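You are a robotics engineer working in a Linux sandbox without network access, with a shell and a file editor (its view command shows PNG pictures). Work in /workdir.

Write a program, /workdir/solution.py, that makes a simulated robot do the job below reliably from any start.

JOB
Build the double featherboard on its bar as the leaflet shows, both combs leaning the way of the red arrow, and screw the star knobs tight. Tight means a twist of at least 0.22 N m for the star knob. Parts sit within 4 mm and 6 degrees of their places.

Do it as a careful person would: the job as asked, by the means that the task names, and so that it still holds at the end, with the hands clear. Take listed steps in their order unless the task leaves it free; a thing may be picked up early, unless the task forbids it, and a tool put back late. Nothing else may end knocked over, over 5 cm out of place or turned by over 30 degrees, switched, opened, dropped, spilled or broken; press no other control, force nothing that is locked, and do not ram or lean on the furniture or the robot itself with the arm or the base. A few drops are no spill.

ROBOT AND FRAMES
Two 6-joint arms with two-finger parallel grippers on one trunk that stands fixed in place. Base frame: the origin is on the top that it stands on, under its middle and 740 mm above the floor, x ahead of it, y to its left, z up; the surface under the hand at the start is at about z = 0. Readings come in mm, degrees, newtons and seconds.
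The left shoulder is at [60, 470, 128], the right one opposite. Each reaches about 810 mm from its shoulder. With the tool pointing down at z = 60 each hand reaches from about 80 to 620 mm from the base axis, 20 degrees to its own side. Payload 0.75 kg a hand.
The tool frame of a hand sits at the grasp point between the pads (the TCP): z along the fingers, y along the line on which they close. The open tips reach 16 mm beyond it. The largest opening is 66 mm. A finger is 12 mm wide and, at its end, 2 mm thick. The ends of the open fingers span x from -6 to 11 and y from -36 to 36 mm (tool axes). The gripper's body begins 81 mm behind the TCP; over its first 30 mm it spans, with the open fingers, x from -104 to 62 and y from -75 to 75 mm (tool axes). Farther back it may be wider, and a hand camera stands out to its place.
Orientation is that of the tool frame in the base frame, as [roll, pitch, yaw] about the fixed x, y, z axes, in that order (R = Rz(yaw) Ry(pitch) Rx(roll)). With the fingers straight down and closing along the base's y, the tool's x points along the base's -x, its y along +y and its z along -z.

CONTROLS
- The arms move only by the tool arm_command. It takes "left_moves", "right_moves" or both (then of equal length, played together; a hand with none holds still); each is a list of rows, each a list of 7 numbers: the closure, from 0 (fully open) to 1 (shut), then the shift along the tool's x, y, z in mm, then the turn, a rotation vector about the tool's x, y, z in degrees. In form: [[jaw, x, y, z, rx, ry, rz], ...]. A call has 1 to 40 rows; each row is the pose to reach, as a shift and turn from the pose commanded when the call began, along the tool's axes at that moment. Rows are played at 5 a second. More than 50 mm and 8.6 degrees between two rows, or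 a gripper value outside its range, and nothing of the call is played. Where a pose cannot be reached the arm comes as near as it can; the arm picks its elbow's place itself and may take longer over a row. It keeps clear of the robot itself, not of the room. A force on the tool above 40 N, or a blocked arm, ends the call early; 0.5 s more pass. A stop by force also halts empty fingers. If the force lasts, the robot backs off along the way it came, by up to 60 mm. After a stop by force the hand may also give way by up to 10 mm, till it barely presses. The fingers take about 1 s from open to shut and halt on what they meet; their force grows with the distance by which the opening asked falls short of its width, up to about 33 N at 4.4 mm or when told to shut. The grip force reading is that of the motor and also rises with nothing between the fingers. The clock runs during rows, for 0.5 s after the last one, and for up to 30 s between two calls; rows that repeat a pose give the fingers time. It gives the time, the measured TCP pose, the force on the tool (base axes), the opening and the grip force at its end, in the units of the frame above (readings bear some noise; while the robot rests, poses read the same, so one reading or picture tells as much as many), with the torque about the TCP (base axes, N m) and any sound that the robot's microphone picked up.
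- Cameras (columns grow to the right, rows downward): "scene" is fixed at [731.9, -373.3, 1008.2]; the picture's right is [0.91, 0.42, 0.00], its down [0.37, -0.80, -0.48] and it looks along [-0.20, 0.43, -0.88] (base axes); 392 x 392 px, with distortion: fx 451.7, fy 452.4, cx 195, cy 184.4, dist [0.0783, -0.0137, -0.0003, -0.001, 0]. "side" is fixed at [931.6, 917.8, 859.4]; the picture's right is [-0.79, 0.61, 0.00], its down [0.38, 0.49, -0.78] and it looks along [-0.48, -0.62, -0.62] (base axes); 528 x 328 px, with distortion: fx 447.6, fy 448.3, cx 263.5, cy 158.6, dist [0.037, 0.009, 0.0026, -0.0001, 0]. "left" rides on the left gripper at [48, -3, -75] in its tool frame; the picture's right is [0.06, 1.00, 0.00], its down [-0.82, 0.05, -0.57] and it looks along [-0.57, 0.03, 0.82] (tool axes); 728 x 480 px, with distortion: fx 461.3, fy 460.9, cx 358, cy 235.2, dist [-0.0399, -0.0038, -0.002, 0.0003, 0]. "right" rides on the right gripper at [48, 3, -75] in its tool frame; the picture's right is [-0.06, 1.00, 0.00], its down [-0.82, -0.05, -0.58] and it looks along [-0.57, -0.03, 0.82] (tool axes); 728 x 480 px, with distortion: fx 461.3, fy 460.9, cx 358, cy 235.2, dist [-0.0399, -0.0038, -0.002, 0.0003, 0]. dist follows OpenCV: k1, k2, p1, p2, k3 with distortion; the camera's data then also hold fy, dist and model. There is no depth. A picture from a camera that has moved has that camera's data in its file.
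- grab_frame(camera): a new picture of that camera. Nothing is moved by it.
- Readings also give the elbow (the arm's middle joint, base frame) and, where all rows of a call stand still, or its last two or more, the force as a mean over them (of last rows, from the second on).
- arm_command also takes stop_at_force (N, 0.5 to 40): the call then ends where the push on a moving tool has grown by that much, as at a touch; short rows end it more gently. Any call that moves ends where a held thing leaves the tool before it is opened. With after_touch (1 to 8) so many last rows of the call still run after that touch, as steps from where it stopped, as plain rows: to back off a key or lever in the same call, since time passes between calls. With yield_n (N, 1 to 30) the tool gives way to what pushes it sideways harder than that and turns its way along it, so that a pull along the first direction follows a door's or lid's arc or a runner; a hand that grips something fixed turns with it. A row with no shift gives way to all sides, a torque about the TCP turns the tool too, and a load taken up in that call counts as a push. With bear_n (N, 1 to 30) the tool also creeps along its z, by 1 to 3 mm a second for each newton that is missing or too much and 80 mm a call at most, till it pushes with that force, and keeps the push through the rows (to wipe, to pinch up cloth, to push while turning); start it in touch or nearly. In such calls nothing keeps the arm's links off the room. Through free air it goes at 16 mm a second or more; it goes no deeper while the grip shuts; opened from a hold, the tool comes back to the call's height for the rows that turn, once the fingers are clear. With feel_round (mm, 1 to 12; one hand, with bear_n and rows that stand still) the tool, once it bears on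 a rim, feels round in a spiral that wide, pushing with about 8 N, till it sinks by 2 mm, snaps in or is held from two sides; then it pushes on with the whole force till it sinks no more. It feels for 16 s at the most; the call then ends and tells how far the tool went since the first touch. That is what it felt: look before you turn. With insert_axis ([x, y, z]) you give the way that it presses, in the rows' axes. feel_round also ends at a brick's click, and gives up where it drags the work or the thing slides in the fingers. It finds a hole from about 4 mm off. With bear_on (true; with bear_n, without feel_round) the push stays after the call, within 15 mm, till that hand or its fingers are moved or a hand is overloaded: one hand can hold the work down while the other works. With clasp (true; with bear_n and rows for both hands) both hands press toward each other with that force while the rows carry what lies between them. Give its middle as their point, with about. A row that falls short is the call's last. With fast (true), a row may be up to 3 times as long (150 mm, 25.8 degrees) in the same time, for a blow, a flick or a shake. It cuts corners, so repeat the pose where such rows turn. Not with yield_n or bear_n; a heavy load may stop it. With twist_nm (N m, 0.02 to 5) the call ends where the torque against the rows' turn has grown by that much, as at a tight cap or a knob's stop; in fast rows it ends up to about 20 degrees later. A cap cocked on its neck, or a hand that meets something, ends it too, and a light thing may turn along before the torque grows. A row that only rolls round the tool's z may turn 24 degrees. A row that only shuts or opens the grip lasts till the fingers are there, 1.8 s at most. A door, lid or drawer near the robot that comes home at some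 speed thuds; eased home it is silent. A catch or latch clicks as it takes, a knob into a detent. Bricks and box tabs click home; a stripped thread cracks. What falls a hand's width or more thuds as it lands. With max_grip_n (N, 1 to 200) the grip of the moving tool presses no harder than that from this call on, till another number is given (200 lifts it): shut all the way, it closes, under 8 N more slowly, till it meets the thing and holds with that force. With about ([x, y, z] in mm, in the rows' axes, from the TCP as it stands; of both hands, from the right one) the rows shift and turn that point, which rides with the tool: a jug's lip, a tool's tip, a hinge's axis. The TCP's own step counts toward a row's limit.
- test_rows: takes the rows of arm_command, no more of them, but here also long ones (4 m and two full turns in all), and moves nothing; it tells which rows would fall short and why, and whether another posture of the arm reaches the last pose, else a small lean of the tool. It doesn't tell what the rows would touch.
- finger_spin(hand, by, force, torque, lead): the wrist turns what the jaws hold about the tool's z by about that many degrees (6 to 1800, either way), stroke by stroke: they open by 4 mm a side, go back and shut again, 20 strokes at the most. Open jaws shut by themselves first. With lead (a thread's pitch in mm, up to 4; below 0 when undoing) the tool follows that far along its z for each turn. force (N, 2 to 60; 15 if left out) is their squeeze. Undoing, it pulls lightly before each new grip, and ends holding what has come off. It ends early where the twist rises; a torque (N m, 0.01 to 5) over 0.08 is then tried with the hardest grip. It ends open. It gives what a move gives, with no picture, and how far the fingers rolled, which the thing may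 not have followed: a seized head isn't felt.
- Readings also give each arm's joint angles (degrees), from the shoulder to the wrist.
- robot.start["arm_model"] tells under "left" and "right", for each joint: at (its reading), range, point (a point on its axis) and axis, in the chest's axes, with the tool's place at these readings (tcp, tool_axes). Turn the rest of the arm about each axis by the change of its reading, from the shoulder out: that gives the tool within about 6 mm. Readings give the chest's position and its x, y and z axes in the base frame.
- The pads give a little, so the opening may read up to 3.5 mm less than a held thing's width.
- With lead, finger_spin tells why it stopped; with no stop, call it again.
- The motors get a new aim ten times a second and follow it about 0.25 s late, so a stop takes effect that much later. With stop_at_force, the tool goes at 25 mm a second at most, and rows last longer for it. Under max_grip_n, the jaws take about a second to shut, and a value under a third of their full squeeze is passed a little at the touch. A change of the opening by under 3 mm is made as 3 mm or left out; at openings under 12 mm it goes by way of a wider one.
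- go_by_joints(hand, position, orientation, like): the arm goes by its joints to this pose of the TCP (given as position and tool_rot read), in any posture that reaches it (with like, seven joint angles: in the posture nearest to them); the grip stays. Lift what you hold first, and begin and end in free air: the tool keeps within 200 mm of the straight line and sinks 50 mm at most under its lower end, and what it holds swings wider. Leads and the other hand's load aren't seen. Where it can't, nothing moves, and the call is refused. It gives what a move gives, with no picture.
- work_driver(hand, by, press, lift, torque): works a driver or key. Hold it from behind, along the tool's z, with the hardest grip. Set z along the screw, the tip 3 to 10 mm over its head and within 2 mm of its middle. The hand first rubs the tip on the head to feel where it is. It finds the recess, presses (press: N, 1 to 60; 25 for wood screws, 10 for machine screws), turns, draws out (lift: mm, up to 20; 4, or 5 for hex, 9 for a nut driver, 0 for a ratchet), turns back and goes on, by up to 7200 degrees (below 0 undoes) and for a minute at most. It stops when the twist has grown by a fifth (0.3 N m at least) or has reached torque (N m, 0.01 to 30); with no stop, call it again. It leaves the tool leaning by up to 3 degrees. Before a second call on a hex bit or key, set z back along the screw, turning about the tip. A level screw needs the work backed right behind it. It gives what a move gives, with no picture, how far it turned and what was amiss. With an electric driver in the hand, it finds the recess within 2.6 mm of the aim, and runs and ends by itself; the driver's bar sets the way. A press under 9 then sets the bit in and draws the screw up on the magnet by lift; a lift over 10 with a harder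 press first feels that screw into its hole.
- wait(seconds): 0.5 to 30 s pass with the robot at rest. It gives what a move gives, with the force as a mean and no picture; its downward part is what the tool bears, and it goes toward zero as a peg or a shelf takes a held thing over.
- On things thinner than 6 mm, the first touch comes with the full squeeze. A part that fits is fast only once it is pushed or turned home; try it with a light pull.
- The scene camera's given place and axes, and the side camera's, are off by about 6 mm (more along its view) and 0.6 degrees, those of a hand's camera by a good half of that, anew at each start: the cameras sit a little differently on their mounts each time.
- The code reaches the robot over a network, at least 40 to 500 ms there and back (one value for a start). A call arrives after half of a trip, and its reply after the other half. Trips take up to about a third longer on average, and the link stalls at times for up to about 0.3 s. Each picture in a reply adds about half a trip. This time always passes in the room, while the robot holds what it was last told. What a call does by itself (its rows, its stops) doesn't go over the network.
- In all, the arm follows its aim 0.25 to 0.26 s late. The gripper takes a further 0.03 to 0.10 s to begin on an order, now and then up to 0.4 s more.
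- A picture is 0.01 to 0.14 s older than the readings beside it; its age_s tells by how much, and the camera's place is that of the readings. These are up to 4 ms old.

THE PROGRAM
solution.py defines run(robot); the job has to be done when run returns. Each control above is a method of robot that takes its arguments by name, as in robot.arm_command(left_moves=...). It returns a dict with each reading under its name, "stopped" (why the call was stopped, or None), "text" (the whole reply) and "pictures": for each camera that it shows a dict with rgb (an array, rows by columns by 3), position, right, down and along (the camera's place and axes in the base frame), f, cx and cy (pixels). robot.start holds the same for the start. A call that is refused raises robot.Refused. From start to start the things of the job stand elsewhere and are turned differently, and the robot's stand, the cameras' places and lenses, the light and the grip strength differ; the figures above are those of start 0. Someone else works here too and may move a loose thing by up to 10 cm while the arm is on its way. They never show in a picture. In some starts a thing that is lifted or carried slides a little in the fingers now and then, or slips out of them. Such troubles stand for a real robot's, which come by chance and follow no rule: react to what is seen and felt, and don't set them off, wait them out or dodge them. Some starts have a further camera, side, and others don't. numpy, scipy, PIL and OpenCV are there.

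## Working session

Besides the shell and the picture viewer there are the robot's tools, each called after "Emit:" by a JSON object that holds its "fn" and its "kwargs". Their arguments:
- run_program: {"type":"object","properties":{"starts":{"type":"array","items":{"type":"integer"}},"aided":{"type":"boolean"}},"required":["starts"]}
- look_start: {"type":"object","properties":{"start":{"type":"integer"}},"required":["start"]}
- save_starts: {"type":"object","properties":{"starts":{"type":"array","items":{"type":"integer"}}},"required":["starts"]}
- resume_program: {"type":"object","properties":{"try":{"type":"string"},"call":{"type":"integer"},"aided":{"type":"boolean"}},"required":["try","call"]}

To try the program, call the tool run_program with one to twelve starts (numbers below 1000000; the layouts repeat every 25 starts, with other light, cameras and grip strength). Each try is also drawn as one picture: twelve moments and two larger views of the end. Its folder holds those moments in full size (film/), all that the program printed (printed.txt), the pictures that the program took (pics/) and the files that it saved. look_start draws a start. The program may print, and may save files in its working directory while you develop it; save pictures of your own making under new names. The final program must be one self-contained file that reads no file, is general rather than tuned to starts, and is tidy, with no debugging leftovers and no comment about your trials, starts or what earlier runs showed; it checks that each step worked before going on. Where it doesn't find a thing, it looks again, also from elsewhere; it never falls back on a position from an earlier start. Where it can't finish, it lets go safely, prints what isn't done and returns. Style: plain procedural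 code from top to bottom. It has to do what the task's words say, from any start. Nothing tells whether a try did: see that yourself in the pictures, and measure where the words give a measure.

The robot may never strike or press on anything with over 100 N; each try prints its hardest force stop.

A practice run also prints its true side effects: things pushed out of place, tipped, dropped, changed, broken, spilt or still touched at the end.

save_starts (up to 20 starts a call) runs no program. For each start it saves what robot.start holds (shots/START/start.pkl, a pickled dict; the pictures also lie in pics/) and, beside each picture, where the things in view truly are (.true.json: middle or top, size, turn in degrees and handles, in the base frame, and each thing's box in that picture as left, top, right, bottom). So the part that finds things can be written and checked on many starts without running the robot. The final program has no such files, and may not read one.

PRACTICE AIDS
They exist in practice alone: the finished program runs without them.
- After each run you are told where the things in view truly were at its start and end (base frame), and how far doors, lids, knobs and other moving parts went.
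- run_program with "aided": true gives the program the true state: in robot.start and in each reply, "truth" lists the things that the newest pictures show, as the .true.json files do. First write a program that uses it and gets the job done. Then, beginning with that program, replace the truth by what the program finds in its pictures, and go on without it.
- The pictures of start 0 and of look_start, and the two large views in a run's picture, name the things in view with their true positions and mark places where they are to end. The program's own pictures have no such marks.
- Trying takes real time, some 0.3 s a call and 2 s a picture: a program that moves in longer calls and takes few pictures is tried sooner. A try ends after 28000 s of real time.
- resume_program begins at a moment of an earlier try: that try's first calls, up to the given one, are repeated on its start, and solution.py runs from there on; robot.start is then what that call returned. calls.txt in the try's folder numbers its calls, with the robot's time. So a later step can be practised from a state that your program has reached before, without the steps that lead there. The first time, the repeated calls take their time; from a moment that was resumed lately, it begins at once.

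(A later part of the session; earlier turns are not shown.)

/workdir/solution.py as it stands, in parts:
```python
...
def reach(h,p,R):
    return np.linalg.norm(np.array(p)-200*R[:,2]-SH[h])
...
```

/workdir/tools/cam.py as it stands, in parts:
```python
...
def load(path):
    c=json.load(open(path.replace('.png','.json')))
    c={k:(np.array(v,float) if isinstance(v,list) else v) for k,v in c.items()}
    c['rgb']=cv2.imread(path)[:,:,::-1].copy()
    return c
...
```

View /workdir/view/a.png

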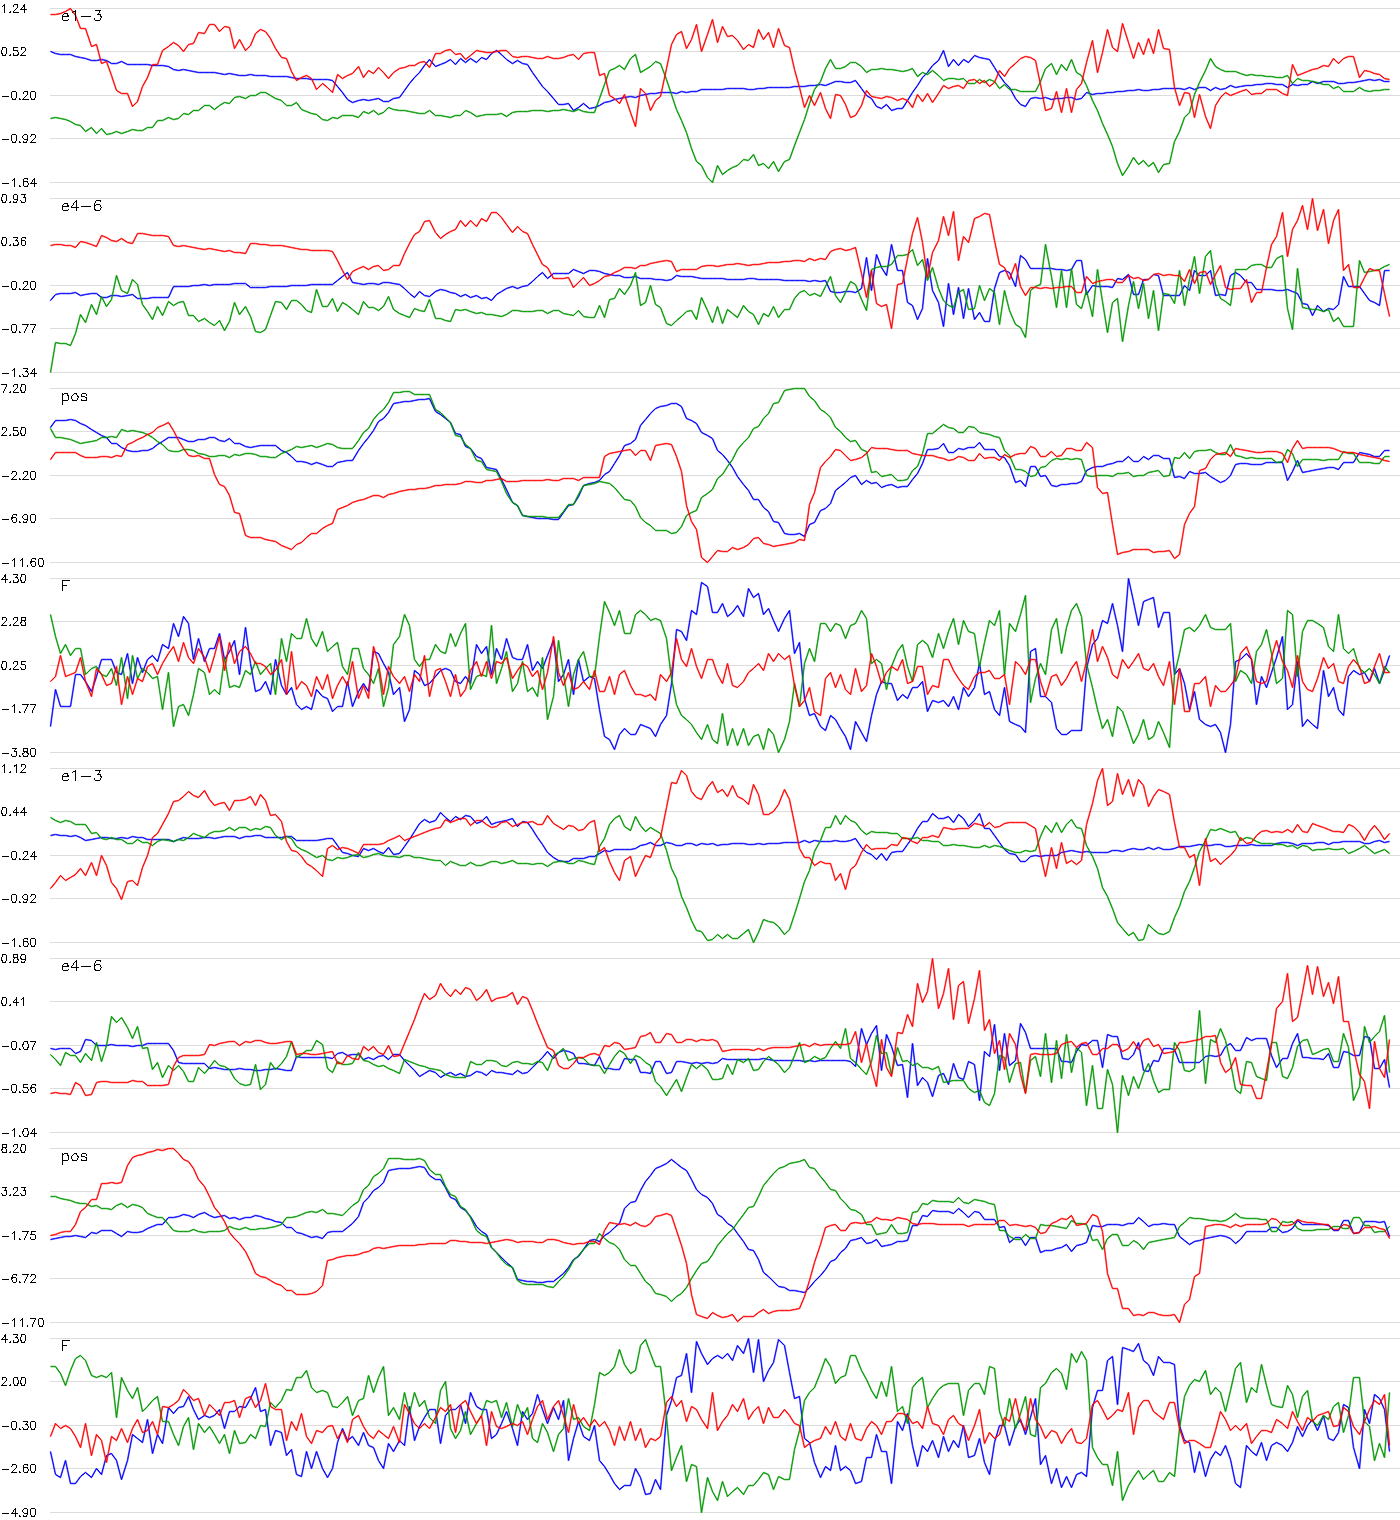

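```bash
cd /workdir; mkdir -p src; cat > src/a_kin.py <<'E'
import cv2
import numpy as np

HANDS = ("left", "right")
UP = np.array([0.0, 0.0, 1.0])
ARM = {}


# ---------------------------------------------------------------- poses

def rot(v):
    """Rotation matrix of a rotation vector in degrees."""
    return cv2.Rodrigues(np.radians(np.asarray(v, float)))[0]


def rotvec(R):
    """Rotation vector, in degrees, of a rotation matrix."""
    w = np.array([R[2, 1] - R[1, 2], R[0, 2] - R[2, 0], R[1, 0] - R[0, 1]]) / 2
    sine, cosine = np.linalg.norm(w), (np.trace(R) - 1) / 2
    if cosine < -0.9:
        return np.degrees(cv2.Rodrigues(np.ascontiguousarray(R))[0].ravel())
    return np.degrees(w * (np.arctan2(sine, cosine) / sine if sine > 1e-12 else 1))


def frame(p=(0, 0, 0), turn=(0, 0, 0)):
    """4 x 4 pose from a place and a rotation vector."""
    T = np.eye(4)
    T[:3, :3], T[:3, 3] = rot(turn), p
    return T


def inverse(T):
    out = np.eye(4)
    out[:3, :3], out[:3, 3] = T[:3, :3].T, -T[:3, :3].T @ T[:3, 3]
    return out


def apply(T, points):
    return np.asarray(points, float) @ T[:3, :3].T + T[:3, 3]


def shifted(T, d):
    return frame(d) @ T


def raised(T, dz):
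    return frame((0, 0, dz)) @ T


def between(A, B, t):
    """The pose a share t of the way from A to B."""
    T = A @ frame(turn=t * rotvec(A[:3, :3].T @ B[:3, :3]))
    T[:3, 3] = A[:3, 3] + t * (B[:3, 3] - A[:3, 3])
    return T


def bearing(v):
    return np.degrees(np.arctan2(v[1], v[0]))


def wrap(angle, period=360):
    return (angle + period / 2) % period - period / 2


def leaning(p, heading, lean, roll=0):
    """Tool pose at p whose fingers point down, leaning forward along a heading."""
    return frame(p, (0, 0, heading)) @ frame(turn=(0, 180 - lean, 0)) @ frame(turn=(0, 0, roll))


# ---------------------------------------------------------------- kinematics

def set_up_arm(hand, start):
    model = start["arm_model"][hand]
    points = np.array(model["point"]) + start["chest position"]
    upper = points[3] - points[1]
    ARM[hand] = {
        "shoulder": points[1],
        "lengths": (np.linalg.norm(upper), np.linalg.norm(points[5] - points[3]),
                    np.linalg.norm(np.array(model["tcp"]) - model["point"][5])),
        "bend": np.degrees(np.arctan2(np.hypot(*upper[:2]), upper[2])) - model["at"][1],
        "range": np.array(model["range"])[[0, 1, 3, 4, 5, 6]],
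        "error": np.zeros(18),
        "sag": np.zeros(6),
        "jaw": 0.0,
    }
    ARM[hand]["aim"] = joints_for(hand, read_pose(hand, start))


def links(hand, q):
    """Elbow, wrist and tool pose at joint angles q (signs as on the right arm)."""
    arm = ARM[hand]
    upper, fore, tool = arm["lengths"]
    swing = rot((0, 0, q[0]))
    elbow = arm["shoulder"] + swing @ rot((0, q[1] + arm["bend"], 0))[:, 2] * upper
    R = swing @ rot((0, q[1] + q[2] - 90, 0))
    wrist = elbow + R[:, 0] * fore
    T = np.eye(4)
    T[:3, :3] = R @ rot((q[3], 0, 0)) @ rot((0, q[4] + 90, 0)) @ rot((0, 0, q[5]))
    T[:3, 3] = wrist + T[:3, 2] * tool
    return elbow, wrist, T


def joints_for(hand, T):
    """Joint angles, elbow up, for a tool pose; the arm stretches toward one out of reach."""
    arm = ARM[hand]
    upper, fore, tool = arm["lengths"]
    w = T[:3, 3] - T[:3, 2] * tool - arm["shoulder"]
    span = min(np.linalg.norm(w), upper + fore - 1e-6)
    rise = np.degrees(np.arctan2(w[2], np.hypot(w[0], w[1])))
    at_shoulder = np.degrees(np.arccos((upper ** 2 + span ** 2 - fore ** 2) / (2 * upper * span)))
    at_elbow = np.degrees(np.arccos((upper ** 2 + fore ** 2 - span ** 2) / (2 * upper * fore)))
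    q = [bearing(w), 90 - rise - at_shoulder - arm["bend"], 180 - at_elbow + arm["bend"]]
    M = (rot((0, 0, q[0])) @ rot((0, q[1] + q[2] - 90, 0))).T @ T[:3, :3] @ rot((0, -90, 0))
    wrist = np.arctan2(M[1, 0], -M[2, 0]), np.arccos(np.clip(M[0, 0], -1, 1)), np.arctan2(M[0, 1], M[0, 2])
    return np.r_[q, np.degrees(wrist)]


def read_pose(hand, reply):
    roll, pitch, yaw = reply[hand + "_tool_rot"]
    return (frame(reply[hand + "_position"], (0, 0, yaw)) @ frame(turn=(0, pitch, 0))
            @ frame(turn=(roll, 0, 0)))


def foot_shift(hand, error):
    """How the arm's foot is off, from the error vector: joint zeros, foot, camera mount."""
    shoulder = ARM[hand]["shoulder"]
    return frame(shoulder + error[6:9], error[9:12]) @ frame(-shoulder)


def true_pose(hand, q, error=None):
    error = ARM[hand]["error"] if error is None else error
    return foot_shift(hand, error) @ links(hand, q + error[:6])[2]


def joints_for_true(hand, T):
    error = ARM[hand]["error"]
    return joints_for(hand, inverse(foot_shift(hand, error)) @ T) - error[:6]
E
cat > src/x_ident.py <<'E'
import pickle
def play(robot, hand, qs, **kw):
    arm=ARM[hand]
    base=inverse(links(hand,arm['aim'])[2])
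    rows=[]
    for q in qs:
        T=base@links(hand,q)[2]
        rows.append([arm['jaw'],*map(float,T[:3,3]),*map(float,rotvec(T[:3,:3]))])
    r=robot.arm_command(**{hand+'_moves':rows},**kw)
    arm['aim']=np.array(qs[-1]); arm['q']=joints_for(hand,read_pose(hand,r))
    return r
def run(robot):
    for h in HANDS: set_up_arm(h,robot.start)
    log=[]
    rng=np.random.default_rng(0)
    def goq(h,q,hold=1,n=None):
        q0=ARM[h]['aim']
        n=n or int(np.ceil(max(np.abs(q-q0)[:3].sum()/4,np.abs(q-q0)[3:].sum()/5,1)*1.5))
        for a in range(0,n,36):
            r=play(robot,h,[q0+(q-q0)*k/n for k in range(a+1,min(n,a+36)+1)]+[q]*(hold if a+36>=n else 0))
        log.append((h,q0,q,n,ARM[h]['q'],r[h+'_joint angles'],r['stopped'],r[h+'_wrist_force'],r[h+'_wrist_torque']))
    for h,s in (('left',1),('right',-1)):
        T0=links(h,ARM[h]['aim'])[2]; T1=leaning([380,s*330,260],-s*20,0)
        play(robot,h,[joints_for(h,between(T0,T1,k/15)) for k in range(1,16)])
    for h,s in (('left',1),('right',-1)):
        k=0
        while k<12:
            p=np.array([rng.uniform(400,660),s*rng.uniform(150,400),rng.uniform(100,200)])
            T=leaning(p,bearing(p-ARM[h]['shoulder'])+rng.uniform(-40,40),rng.uniform(0,40),rng.uniform(-40,40))
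            q=joints_for(h,T)
            if q[2]<28: continue
            k+=1
            goq(h,q)
            for rep in range(4):
                sg=rng.choice([-1,1],6)
                for z in (1,-1): goq(h,q+z*sg*1.8,n=[1,2,4,8][rep])
        goq(h,joints_for(h,leaning([380,s*330,260],-s*20,0)))
    pickle.dump((log,ARM),open('log.pkl','wb'))
E
cat src/a_kin.py src/x_ident.py > solution.py
python3 - <<'E'
import pickle,sys
sys.path.insert(0,'src')
from a_kin import *
for i in range(3):
    s=pickle.load(open(f'shots/{i}/start.pkl','rb'))
    for h in HANDS:
        set_up_arm(h,s); print(ARM[h]['aim'].round(2),s['arm_model'][h]['at'],np.round(ARM[h]['lengths'],2),round(ARM[h]['bend'],2),np.abs(links(h,ARM[h]['aim'])[2]-read_pose(h,s)).max())
E
```

```text
[4.330e+01 1.730e+00 8.963e+01 9.000e-02 9.021e+01 4.299e+01] [-43.26, 1.72, 0.0, 89.62, -0.15, 90.25, -43.03] [305.88 299.97 199.68] 11.23 1.9895196601282805e-13
[5.278e+01 2.048e+01 6.155e+01 1.000e-02 9.910e+01 5.237e+01] [52.8, 20.43, 0.0, 61.7, 0.0, 99.01, 52.33] [305.93 299.87 199.74] 11.23 1.7053025658242404e-13
[-51.5   16.31  60.97   0.   104.   -51.3 ] [51.5, 16.29, 0.0, 60.96, 0.05, 104.03, 51.22] [305.91 299.97 199.75] 11.23 5.684341886080802e-14
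[51.45 14.02 71.24  0.13 96.   50.96] [51.48, 13.99, 0.0, 71.26, 0.14, 96.03, 50.92] [305.82 300.08 199.75] 11.21 5.684341886080802e-14
[-5.091e+01  1.095e+01  7.555e+01  2.000e-02  9.477e+01 -5.060e+01] [50.9, 10.91, 0.0, 75.62, 0.05, 94.74, 50.52] [305.84 299.98 199.75] 11.22 5.684341886080802e-14
[5.3610e+01 2.5280e+01 5.4220e+01 6.0000e-02 1.0192e+02 5.3110e+01] [53.61, 25.25, 0.0, 54.26, 0.07, 101.9, 53.03] [305.93 300.02 199.76] 11.23 5.684341886080802e-14
```

Emit:
{"fn": "run_program", "kwargs": {"starts": [1,2,3], "aided": true}}

```text
start 1: the program crashed; ended at 21 s after 6 calls; force stops 0; side effects: none; picture: runs/008_start1/film.png
truly, at the start (base frame, mm): ash featherboard middle [456.0, -215.0, 18.0], turned 79.0 degrees; ash featherboard middle [419.0, 342.0, 18.0], turned -114.0 degrees; walnut spacer middle [537.0, -209.0, 18.0], turned 75.0 degrees; thick brass washer middle [580.0, -215.0, 21.0], turned 90.0 degrees; walnut spacer middle [523.0, 286.0, 18.0], turned -174.0 degrees; thick brass washer middle [580.0, 305.0, 21.0], turned 90.0 degrees; star knob middle [640.0, 53.0, 20.0], turned 93.0 degrees; star knob middle [639.0, 167.0, 20.0], turned -44.0 degrees; featherboard leaflet middle [209.0, -16.0, 133.0], turned 95.0 degrees; mitre slot bar middle [505.0, 45.0, 49.0], turned 90.0 degrees; featherboard kit board middle [550.0, 45.0, 12.0], turned 90.0 degrees
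truly, at the end (base frame, mm): ash featherboard middle [456.0, -215.0, 18.0], turned 79.0 degrees; ash featherboard middle [419.0, 342.0, 18.0], turned -114.0 degrees; walnut spacer middle [537.0, -209.0, 18.0], turned 75.0 degrees; thick brass washer middle [580.0, -215.0, 21.0], turned 90.0 degrees; walnut spacer middle [523.0, 286.0, 18.0], turned -174.0 degrees; thick brass washer middle [580.0, 305.0, 21.0], turned 90.0 degrees; star knob middle [640.0, 53.0, 20.0], turned 93.0 degrees; star knob middle [639.0, 167.0, 20.0], turned -44.0 degrees; featherboard kit board middle [550.0, 45.0, 12.0], turned 90.0 degrees; mitre slot bar middle [505.0, 45.0, 49.0], turned 90.0 degrees; featherboard leaflet middle [209.0, -16.0, 133.0], turned 95.0 degrees
Traceback (most recent call last):
  File "solution.py", line 173, in run
    for z in (1,-1): goq(h,q+z*sg*1.8,n=[1,2,4,8][rep])
                     ~~~^^^^^^^^^^^^^^^^^^^^^^^^^^^^^^^
  File "solution.py", line 157, in goq
    r=play(robot,h,[q0+(q-q0)*k/n for k in range(a+1,min(n,a+36)+1)]+[q]*(hold if a+36>=n else 0))
  File "solution.py", line 146, in play
    r=robot.arm_command(**{hand+'_moves':rows},**kw)
Refused: row 1 steps farther than a row can; nothing moved

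start 2: the program crashed; ended at 20 s after 6 calls; force stops 0; side effects: none; picture: runs/008_start2/film.png
truly, at the start (base frame, mm): ash featherboard middle [448.0, -197.0, 18.0], turned -111.0 degrees; ash featherboard middle [361.0, 404.0, 18.0], turned 37.0 degrees; walnut spacer middle [545.0, -86.0, 18.0], turned 10.0 degrees; thick brass washer middle [530.0, -165.0, 21.0], turned 90.0 degrees; walnut spacer middle [481.0, 343.0, 18.0], turned -97.0 degrees; thick brass washer middle [530.0, 355.0, 21.0], turned 90.0 degrees; star knob middle [635.0, -9.0, 20.0], turned -15.0 degrees; star knob middle [590.0, 401.0, 20.0], turned -49.0 degrees; featherboard leaflet middle [174.0, 70.0, 133.0], turned 92.0 degrees; mitre slot bar middle [455.0, 95.0, 49.0], turned 90.0 degrees; featherboard kit board middle [500.0, 95.0, 12.0], turned 90.0 degrees
truly, at the end (base frame, mm): ash featherboard middle [448.0, -197.0, 18.0], turned -111.0 degrees; ash featherboard middle [361.0, 404.0, 18.0], turned 37.0 degrees; walnut spacer middle [545.0, -86.0, 18.0], turned 10.0 degrees; thick brass washer middle [530.0, -165.0, 21.0], turned 90.0 degrees; walnut spacer middle [481.0, 343.0, 18.0], turned -97.0 degrees; thick brass washer middle [530.0, 355.0, 21.0], turned 90.0 degrees; star knob middle [635.0, -9.0, 20.0], turned -15.0 degrees; star knob middle [590.0, 401.0, 20.0], turned -49.0 degrees; featherboard kit board middle [500.0, 95.0, 12.0], turned 90.0 degrees; mitre slot bar middle [455.0, 95.0, 49.0], turned 90.0 degrees; featherboard leaflet middle [174.0, 70.0, 133.0], turned 92.0 degrees
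Traceback (most recent call last):
  File "solution.py", line 173, in run
    for z in (1,-1): goq(h,q+z*sg*1.8,n=[1,2,4,8][rep])
                     ~~~^^^^^^^^^^^^^^^^^^^^^^^^^^^^^^^
  File "solution.py", line 157, in goq
    r=play(robot,h,[q0+(q-q0)*k/n for k in range(a+1,min(n,a+36)+1)]+[q]*(hold if a+36>=n else 0))
  File "solution.py", line 146, in play
    r=robot.arm_command(**{hand+'_moves':rows},**kw)
Refused: row 1 steps farther than a row can; nothing moved

start 3: the program crashed; ended at 20 s after 6 calls; force stops 0; side effects: none; picture: runs/008_start3/film.png
truly, at the start (base frame, mm): ash featherboard middle [450.0, -261.0, 18.0], turned -75.0 degrees; ash featherboard middle [415.0, 318.0, 18.0], turned -163.0 degrees; walnut spacer middle [527.0, -138.0, 18.0], turned -71.0 degrees; thick brass washer middle [580.0, -215.0, 21.0], turned 90.0 degrees; walnut spacer middle [575.0, 230.0, 18.0], turned 90.0 degrees; thick brass washer middle [580.0, 305.0, 21.0], turned 90.0 degrees; star knob middle [562.0, -295.0, 20.0], turned -68.0 degrees; star knob middle [635.0, 154.0, 20.0], turned 166.0 degrees; featherboard leaflet middle [201.0, 60.0, 133.0], turned 94.0 degrees; mitre slot bar middle [505.0, 45.0, 49.0], turned 90.0 degrees; featherboard kit board middle [550.0, 45.0, 12.0], turned 90.0 degrees
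truly, at the end (base frame, mm): ash featherboard middle [450.0, -261.0, 18.0], turned -76.0 degrees; ash featherboard middle [415.0, 318.0, 18.0], turned -163.0 degrees; walnut spacer middle [527.0, -138.0, 18.0], turned -71.0 degrees; thick brass washer middle [580.0, -215.0, 21.0], turned 90.0 degrees; walnut spacer middle [639.0, 199.0, 18.0], turned 91.0 degrees; thick brass washer middle [580.0, 305.0, 21.0], turned 90.0 degrees; star knob middle [562.0, -295.0, 20.0], turned -68.0 degrees; star knob middle [635.0, 154.0, 20.0], turned 166.0 degrees; mitre slot bar middle [505.0, 45.0, 49.0], turned 90.0 degrees; featherboard kit board middle [550.0, 45.0, 12.0], turned 90.0 degrees; featherboard leaflet middle [201.0, 60.0, 133.0], turned 94.0 degrees
Traceback (most recent call last):
  File "solution.py", line 173, in run
    for z in (1,-1): goq(h,q+z*sg*1.8,n=[1,2,4,8][rep])
                     ~~~^^^^^^^^^^^^^^^^^^^^^^^^^^^^^^^
  File "solution.py", line 157, in goq
    r=play(robot,h,[q0+(q-q0)*k/n for k in range(a+1,min(n,a+36)+1)]+[q]*(hold if a+36>=n else 0))
  File "solution.py", line 146, in play
    r=robot.arm_command(**{hand+'_moves':rows},**kw)
Refused: row 1 steps farther than a row can; nothing moved
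```

```bash
cd /workdir; python3 - <<'E'
import pickle,sys
sys.path.insert(0,'src')
import a_kin
from a_kin import *
np.set_printoptions(precision=2,suppress=True,linewidth=200)
for s in (1,2,3):
    log,A=pickle.load(open(f'runs/008_start{s}/log.pkl','rb')); ARM.update(A)
    for h in HANDS:
        L=[l for l in log if l[0]==h][:-1]
        E=np.array([l[2]-l[4] for l in L]).reshape(12,9,6); S=np.array([np.sign(l[2]-l[1]) for l in L]).reshape(12,9,6)
        g=(E[:,2:-1:2]+E[:,3::2]).mean(1)/2
        d=((E-g[:,None])*S)
        print(s,h,'stops',sum(l[6] is not None for l in L),'g',g.mean(0),g.std(0))
        if s==1: 
            for k in (2,4,6,8): print('    n',L[k][3],d[:,k].mean(0),d[:,k].std(0))
        else: print('    d',d[:,4:].mean((0,1)),d[:,4:].std((0,1)))
        X=[]
        for l in L[::9]:
            e,w,T=links(h,l[2]); sh=ARM[h]['shoulder']; u=np.array([np.cos(np.radians(l[2][0])),np.sin(np.radians(l[2][0])),0])
            X.append([1,(e-sh)@u/300,(w-e)@u/300,T[:3,2]@u])
        X=np.array(X)
        for j,c in ((1,[0,1,2,3]),(2,[0,2,3]),(4,[0,3])):
            b=np.linalg.lstsq(X[:,c],g[:,j],rcond=None)[0]; print('      j',j,b,np.std(g[:,j]-X[:,c]@b).round(2),end='')
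        print()
E
```

```text
Traceback (most recent call last):
  File "<stdin>", line 7, in <module>
FileNotFoundError: [Errno 2] No such file or directory: 'runs/008_start1/log.pkl'
```

```bash
cd /workdir; sed -i 's/n=\[1,2,4,8\]/n=[3,3,4,8]/' src/x_ident.py; cat src/a_kin.py src/x_ident.py > solution.py
```

```text
(no output)
```

Emit:
{"fn": "run_program", "kwargs": {"starts": [1,2], "aided": true}}

```text
start 1: the program ran to its end; ended at 540 s after 225 calls; force stops 0; side effects: none; picture: runs/009_start1/film.png
truly, at the start (base frame, mm): ash featherboard middle [456.0, -215.0, 18.0], turned 79.0 degrees; ash featherboard middle [419.0, 342.0, 18.0], turned -114.0 degrees; walnut spacer middle [537.0, -209.0, 18.0], turned 75.0 degrees; thick brass washer middle [580.0, -215.0, 21.0], turned 90.0 degrees; walnut spacer middle [523.0, 286.0, 18.0], turned -174.0 degrees; thick brass washer middle [580.0, 305.0, 21.0], turned 90.0 degrees; star knob middle [640.0, 53.0, 20.0], turned 93.0 degrees; star knob middle [639.0, 167.0, 20.0], turned -44.0 degrees; featherboard leaflet middle [209.0, -16.0, 133.0], turned 95.0 degrees; mitre slot bar middle [505.0, 45.0, 49.0], turned 90.0 degrees; featherboard kit board middle [550.0, 45.0, 12.0], turned 90.0 degrees
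truly, at the end (base frame, mm): ash featherboard middle [456.0, -215.0, 18.0], turned 79.0 degrees; ash featherboard middle [419.0, 342.0, 18.0], turned -114.0 degrees; walnut spacer middle [537.0, -209.0, 18.0], turned 75.0 degrees; thick brass washer middle [580.0, -215.0, 21.0], turned 90.0 degrees; walnut spacer middle [523.0, 286.0, 18.0], turned -174.0 degrees; thick brass washer middle [580.0, 305.0, 21.0], turned 90.0 degrees; star knob middle [640.0, 53.0, 20.0], turned 93.0 degrees; star knob middle [639.0, 167.0, 20.0], turned -44.0 degrees; mitre slot bar middle [505.0, 45.0, 49.0], turned 90.0 degrees; featherboard leaflet middle [209.0, -16.0, 133.0], turned 95.0 degrees; featherboard kit board middle [550.0, 45.0, 12.0], turned 90.0 degrees

start 2: the program ran to its end; ended at 501 s after 225 calls; force stops 0; side effects: none; picture: runs/009_start2/film.png
truly, at the start (base frame, mm): ash featherboard middle [448.0, -197.0, 18.0], turned -111.0 degrees; ash featherboard middle [361.0, 404.0, 18.0], turned 37.0 degrees; walnut spacer middle [545.0, -86.0, 18.0], turned 10.0 degrees; thick brass washer middle [530.0, -165.0, 21.0], turned 90.0 degrees; walnut spacer middle [481.0, 343.0, 18.0], turned -97.0 degrees; thick brass washer middle [530.0, 355.0, 21.0], turned 90.0 degrees; star knob middle [635.0, -9.0, 20.0], turned -15.0 degrees; star knob middle [590.0, 401.0, 20.0], turned -49.0 degrees; featherboard leaflet middle [174.0, 70.0, 133.0], turned 92.0 degrees; mitre slot bar middle [455.0, 95.0, 49.0], turned 90.0 degrees; featherboard kit board middle [500.0, 95.0, 12.0], turned 90.0 degrees
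truly, at the end (base frame, mm): ash featherboard middle [448.0, -197.0, 18.0], turned -111.0 degrees; ash featherboard middle [361.0, 404.0, 18.0], turned 37.0 degrees; walnut spacer middle [545.0, -86.0, 18.0], turned 10.0 degrees; thick brass washer middle [530.0, -165.0, 21.0], turned 90.0 degrees; walnut spacer middle [481.0, 343.0, 18.0], turned -97.0 degrees; thick brass washer middle [530.0, 355.0, 21.0], turned 90.0 degrees; star knob middle [635.0, -9.0, 20.0], turned -15.0 degrees; star knob middle [590.0, 401.0, 20.0], turned -49.0 degrees; mitre slot bar middle [455.0, 95.0, 49.0], turned 90.0 degrees; featherboard kit board middle [500.0, 95.0, 12.0], turned 90.0 degrees; featherboard leaflet middle [174.0, 70.0, 133.0], turned 92.0 degrees
```

```bash
cd /workdir; python3 - <<'E'
import pickle,sys
sys.path.insert(0,'src')
import a_kin
from a_kin import *
np.set_printoptions(precision=2,suppress=True,linewidth=200)
for s in (1,2):
    log,A=pickle.load(open(f'runs/009_start{s}/log.pkl','rb')); ARM.update(A)
    for h in HANDS:
        L=[l for l in log if l[0]==h][:-1]
        E=np.array([l[2]-l[4] for l in L]).reshape(12,9,6); S=np.array([np.sign(l[2]-l[1]) for l in L]).reshape(12,9,6)
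        g=(E[:,3::2]+E[:,4::2]).mean(1)/2
        d=((E-g[:,None])*S)
        print(s,h,'stops',sum(l[6] is not None for l in L),'g',g.mean(0),g.std(0))
        if s==1: 
            for k in (0,4,6,8): print('    n',L[k][3],d[:,k].mean(0),d[:,k].std(0))
        else: print('    d',d[:,4::2].mean((0,1)),d[:,4::2].std((0,1)))
        X=[]
        for l in L[::9]:
            e,w,T=links(h,l[2]); sh=ARM[h]['shoulder']; u=np.array([np.cos(np.radians(l[2][0])),np.sin(np.radians(l[2][0])),0])
            X.append([1,(e-sh)@u/300,(w-e)@u/300,T[:3,2]@u])
        X=np.array(X)
        for j,c in ((1,[0,1,2,3]),(2,[0,2,3]),(4,[0,3])):
            b=np.linalg.lstsq(X[:,c],g[:,j],rcond=None)[0]; print('      j',j,b,np.std(g[:,j]-X[:,c]@b).round(2),end='')
        print()
E
```

```text
1 left stops 0 g [-0.11 -0.52 -0.    0.88 -0.24 -0.4 ] [0.09 0.28 0.34 0.25 0.2  0.24]
    n 51 [0.28 0.63 0.41 0.13 0.04 0.32] [0.08 0.2  0.3  0.16 0.24 0.18]
    n 3 [0.24 0.67 0.2  0.09 0.13 0.27] [0.07 0.21 0.23 0.15 0.25 0.18]
    n 4 [0.27 0.71 0.56 0.14 0.04 0.32] [0.07 0.23 0.27 0.21 0.19 0.18]
    n 8 [0.3  0.66 0.43 0.1  0.06 0.23] [0.06 0.15 0.2  0.16 0.1  0.2 ]
      j 1 [ 2.35 -0.92 -2.32 -0.38] 0.13      j 2 [-6.65  6.58  0.83] 0.27      j 4 [-0.1  -0.39] 0.19
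1 right stops 0 g [ 0.17 -0.42 -0.14 -0.74 -0.18  0.36] [0.07 0.16 0.16 0.3  0.11 0.21]
    n 38 [0.22 0.72 0.32 0.08 0.16 0.3 ] [0.13 0.16 0.33 0.12 0.24 0.23]
    n 3 [0.24 0.77 0.23 0.25 0.16 0.27] [0.1  0.18 0.27 0.13 0.19 0.2 ]
    n 4 [0.21 0.78 0.35 0.12 0.18 0.47] [0.06 0.13 0.31 0.2  0.25 0.22]
    n 8 [0.25 0.6  0.22 0.11 0.13 0.41] [0.1  0.21 0.26 0.22 0.23 0.26]
      j 1 [-1.85 -1.41  2.39 -0.18] 0.06      j 2 [-3.47  3.47 -0.23] 0.12      j 4 [-0.09 -0.27] 0.11
2 left stops 0 g [-0.16 -0.6   0.04  0.88 -0.26 -0.39] [0.12 0.32 0.41 0.22 0.24 0.22]
    d [0.22 0.68 0.49 0.15 0.03 0.34] [0.12 0.17 0.24 0.12 0.16 0.17]
      j 1 [ 2.54 -1.06 -2.46 -0.57] 0.11      j 2 [-8.25  8.07  1.38] 0.31      j 4 [-0.09 -0.47] 0.24
2 right stops 0 g [ 0.22 -0.37 -0.33 -0.87  0.04  0.42] [0.09 0.16 0.17 0.38 0.14 0.27]
    d [0.2  0.71 0.46 0.1  0.11 0.28] [0.09 0.15 0.24 0.2  0.21 0.21]
      j 1 [-1.81 -1.09  2.25 -0.34] 0.1      j 2 [-1.02  0.8  -0.29] 0.16      j 4 [ 0.16 -0.34] 0.13
```

```bash
cd /workdir
python3 - <<'E'
s=open('/workdir/src/x_ident.py').read()
s=s[:s.index('def run(')]+'''
BAND=np.array([.3,.72,.45,.15,.15,.32])
def run(robot):
    for h in HANDS: set_up_arm(h,robot.start)
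    log=[]
    rng=np.random.default_rng(0)
    def goq(h,q,extra=[]):
        q0=ARM[h]['aim']
        n=int(np.ceil(max(np.abs(q-q0)[:3].sum()/4,np.abs(q-q0)[3:].sum()/5,1)*1.2))
        qs=[q0+(q-q0)*k/n for k in range(1,n+1)]+extra
        for a in range(0,len(qs),40): r=play(robot,h,qs[a:a+40])
    for h,s in (('left',1),('right',-1)):
        r=robot.go_by_joints(hand=h,position=[380,s*330,260],orientation=[180,0,180])
        open('log.txt','a').write(r['text']+'\\n')
        ARM[h]['aim']=joints_for(h,leaning([380,s*330,260],0,0))
    for h,s in (('left',1),('right',-1)):
        k=0
        while k<16:
            p=np.array([rng.uniform(400,660),s*rng.uniform(150,400),rng.uniform(100,200)])
            T=leaning(p,bearing(p-ARM[h]['shoulder'])+rng.uniform(-40,40),rng.uniform(0,40),rng.uniform(-40,40))
            q=joints_for(h,T)
            if q[2]<28: continue
            mode=k%4; k+=1
            goq(h,q); tr=[]
            g=np.zeros(6); push=np.zeros(6)
            for it in range(7):
                if mode<3:
                    amp=[np.linspace(3,.5,10),np.repeat(np.linspace(1.8,.5,6),2),np.linspace(2.2,.8,14)][mode]
                    sg=(-1)**(np.arange(len(amp))//(2 if mode==1 else 1))
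                    play(robot,h,[q+g+a*BAND for a in amp*sg]+[q+g])
                    tr.append((ARM[h]['aim'],ARM[h]['q']))
                    g=g+(q-ARM[h]['q'])*(1 if it==0 else .6)
                else:
                    d=q-ARM[h]['q']
                    if it==0: g=np.array([0,-.4,0,0,-.2,0])
                    sg=np.sign(d)*(np.abs(d)>.04)
                    push=np.where(np.sign(push)==sg,push+.15*sg,.8*sg)
                    play(robot,h,[q+g+push*BAND]*2)
                    tr.append((ARM[h]['aim'],ARM[h]['q']))
            log.append((h,mode,q,tr))
        goq(h,joints_for(h,leaning([380,s*330,260],-s*20,0)))
    pickle.dump((log,ARM),open('log.pkl','wb'))
'''
open('/workdir/src/x_ident2.py','w').write(s)
E
cat src/a_kin.py src/x_ident2.py > solution.py
```

```text
(no output)
```

Emit:
{"fn": "run_program", "kwargs": {"starts": [1], "aided": true}}

```text
start 1: the program crashed; ended at 14 s after 5 calls; force stops 0; side effects: none; picture: runs/010_start1/film.png
truly, at the start (base frame, mm): ash featherboard middle [456.0, -215.0, 18.0], turned 79.0 degrees; ash featherboard middle [419.0, 342.0, 18.0], turned -114.0 degrees; walnut spacer middle [537.0, -209.0, 18.0], turned 75.0 degrees; thick brass washer middle [580.0, -215.0, 21.0], turned 90.0 degrees; walnut spacer middle [523.0, 286.0, 18.0], turned -174.0 degrees; thick brass washer middle [580.0, 305.0, 21.0], turned 90.0 degrees; star knob middle [640.0, 53.0, 20.0], turned 93.0 degrees; star knob middle [639.0, 167.0, 20.0], turned -44.0 degrees; featherboard leaflet middle [209.0, -16.0, 133.0], turned 95.0 degrees; mitre slot bar middle [505.0, 45.0, 49.0], turned 90.0 degrees; featherboard kit board middle [550.0, 45.0, 12.0], turned 90.0 degrees
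truly, at the end (base frame, mm): ash featherboard middle [456.0, -215.0, 18.0], turned 79.0 degrees; ash featherboard middle [419.0, 342.0, 18.0], turned -114.0 degrees; walnut spacer middle [537.0, -209.0, 18.0], turned 75.0 degrees; thick brass washer middle [580.0, -215.0, 21.0], turned 90.0 degrees; walnut spacer middle [523.0, 286.0, 18.0], turned -174.0 degrees; thick brass washer middle [580.0, 305.0, 21.0], turned 90.0 degrees; star knob middle [640.0, 53.0, 20.0], turned 93.0 degrees; star knob middle [639.0, 167.0, 20.0], turned -44.0 degrees; mitre slot bar middle [505.0, 45.0, 49.0], turned 90.0 degrees; featherboard kit board middle [550.0, 45.0, 12.0], turned 90.0 degrees; featherboard leaflet middle [209.0, -16.0, 133.0], turned 95.0 degrees
Traceback (most recent call last):
  File "solution.py", line 178, in run
    play(robot,h,[q+g+a*BAND for a in amp*sg]+[q+g])
    ~~~~^^^^^^^^^^^^^^^^^^^^^^^^^^^^^^^^^^^^^^^^^^^^
  File "solution.py", line 146, in play
    r=robot.arm_command(**{hand+'_moves':rows},**kw)
Refused: row 2 steps farther than a row can; nothing moved
```

```bash
cd /workdir; grep -E "position|rot|^[a-z ]*$" runs/010_start1/log.txt | head -12; cat > tools/a5.py <<'E'
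import pickle,sys
sys.path.insert(0,'src')
from a_kin import *
np.set_printoptions(precision=2,suppress=True,linewidth=200)
log,A=pickle.load(open(sys.argv[1],'rb')); ARM.update(A)
for m in range(4):
    L=[l for l in log if l[1]==m]
    E=np.array([[links(h,b)[2][:3,3]-links(h,q)[2][:3,3] for a,b in tr] for h,_,q,tr in L])
    Q=np.array([[b-q for a,b in tr] for h,_,q,tr in L])
    print(m,'xy',np.sqrt((E[...,:2]**2).sum(2).mean(0)),'z',np.sqrt((E[...,2]**2).mean(0)),'q',np.sqrt((Q[:,3:]**2).mean((0,1))))
for h in HANDS:
    L=[l for l in log if l[1]<3 and l[0]==h]
    g=np.array([np.mean([a-b for a,b in l[3]],0) for l in L]); print(h,g.mean(0),g.std(0))
    X=[]
    for l in L:
        e,w,T=links(h,l[2]); sh=ARM[h]['shoulder']; u=np.array([np.cos(np.radians(l[2][0])),np.sin(np.radians(l[2][0])),0])
        X.append([1,(e-sh)@u/300,(w-e)@u/300,T[:3,2]@u])
    X=np.array(X)
    for j,c in ((1,[0,1,3]),(2,[0,3]),(4,[0,3])):
        b=np.linalg.lstsq(X[:,c],g[:,j],rcond=None)[0]; print('      j',j,b,np.std(g[:,j]-X[:,c]@b).round(2),end='')
    print()
E
python3 tools/a5.py runs/010_start1/log.pkl
```

```text
left_position: [381.9, 327.3, 251.5]
left_tool_rot: [179.3, -1.3, 180.0]
right_position: [324.5, -137.0, 229.6]
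right_tool_rot: [-179.1, -0.8, -179.5]
chest position: [-0.1, 0.1, 128.0]
left_position: [381.5, 327.5, 251.0]
left_tool_rot: [179.3, -1.3, 179.9]
right_position: [381.9, -327.7, 251.8]
right_tool_rot: [-179.5, -1.3, 179.9]
chest position: [-0.1, 0.1, 128.0]Traceback (most recent call last):
  File "/workdir/tools/a5.py", line 5, in <module>
    log,A=pickle.load(open(sys.argv[1],'rb')); ARM.update(A)
                      ~~~~^^^^^^^^^^^^^^^^^^
FileNotFoundError: [Errno 2] No such file or directory: 'runs/010_start1/log.pkl'
```

```bash
cd /workdir; sed -i 's/a\*BAND for a in amp/a*BAND*[1,1,-1,1,-1,1] for a in amp/' src/x_ident2.py; cat src/a_kin.py src/x_ident2.py > solution.py
```

```text
(no output)
```

Emit:
{"fn": "run_program", "kwargs": {"starts": [1], "aided": true}}

```text
start 1: the program ran to its end; ended at 830 s after 263 calls; force stops 0; side effects: none; picture: runs/011_start1/film.png
truly, at the start (base frame, mm): ash featherboard middle [456.0, -215.0, 18.0], turned 79.0 degrees; ash featherboard middle [419.0, 342.0, 18.0], turned -114.0 degrees; walnut spacer middle [537.0, -209.0, 18.0], turned 75.0 degrees; thick brass washer middle [580.0, -215.0, 21.0], turned 90.0 degrees; walnut spacer middle [523.0, 286.0, 18.0], turned -174.0 degrees; thick brass washer middle [580.0, 305.0, 21.0], turned 90.0 degrees; star knob middle [640.0, 53.0, 20.0], turned 93.0 degrees; star knob middle [639.0, 167.0, 20.0], turned -44.0 degrees; featherboard leaflet middle [209.0, -16.0, 133.0], turned 95.0 degrees; mitre slot bar middle [505.0, 45.0, 49.0], turned 90.0 degrees; featherboard kit board middle [550.0, 45.0, 12.0], turned 90.0 degrees
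truly, at the end (base frame, mm): ash featherboard middle [456.0, -215.0, 18.0], turned 79.0 degrees; ash featherboard middle [419.0, 342.0, 18.0], turned -114.0 degrees; walnut spacer middle [537.0, -209.0, 18.0], turned 75.0 degrees; thick brass washer middle [580.0, -215.0, 21.0], turned 90.0 degrees; walnut spacer middle [523.0, 286.0, 18.0], turned -174.0 degrees; thick brass washer middle [580.0, 305.0, 21.0], turned 90.0 degrees; star knob middle [640.0, 53.0, 20.0], turned 93.0 degrees; star knob middle [639.0, 167.0, 20.0], turned -44.0 degrees; mitre slot bar middle [505.0, 45.0, 49.0], turned 90.0 degrees; featherboard leaflet middle [209.0, -16.0, 133.0], turned 95.0 degrees; featherboard kit board middle [550.0, 45.0, 12.0], turned 90.0 degrees
```

```bash
cd /workdir; python3 tools/a5.py runs/011_start1/log.pkl
```

```text
0 xy [3.2  1.22 0.82 0.95 1.4  1.64 1.22] z [13.94  1.76  1.87  1.15  1.23  2.45  0.92] q [0.1  0.21 0.26 0.13 0.2  0.18]
1 xy [3.25 1.86 1.12 1.13 1.5  0.84 1.21] z [16.48  0.96  0.71  1.49  2.4   2.39  3.89] q [0.1  0.25 0.3  0.11 0.28 0.24]
2 xy [2.76 0.98 0.57 1.17 0.98 0.94 0.86] z [15.53  3.35  1.7   0.6   1.69  1.98  0.69] q [0.06 0.15 0.27 0.16 0.22 0.2 ]
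3 xy [1.86 1.75 1.29 1.2  1.15 1.33 1.09] z [7.68 6.8  6.11 6.13 4.69 4.55 3.73] q [0.07 0.29 0.36 0.18 0.25 0.2 ]
left [-0.03 -1.07 -0.81  0.    0.01 -0.04] [0.06 0.2  0.21 0.1  0.14 0.1 ]
      j 1 [-0.65 -0.75 -0.04] 0.09      j 2 [-0.78 -0.09] 0.21      j 4 [ 0.09 -0.23] 0.14
right [-0.05 -1.05 -0.69 -0.01 -0.07 -0.05] [0.03 0.27 0.17 0.1  0.1  0.07]
      j 1 [-0.45 -0.99 -0.34] 0.05      j 2 [-0.63 -0.19] 0.16      j 4 [ 0.03 -0.35] 0.09
```

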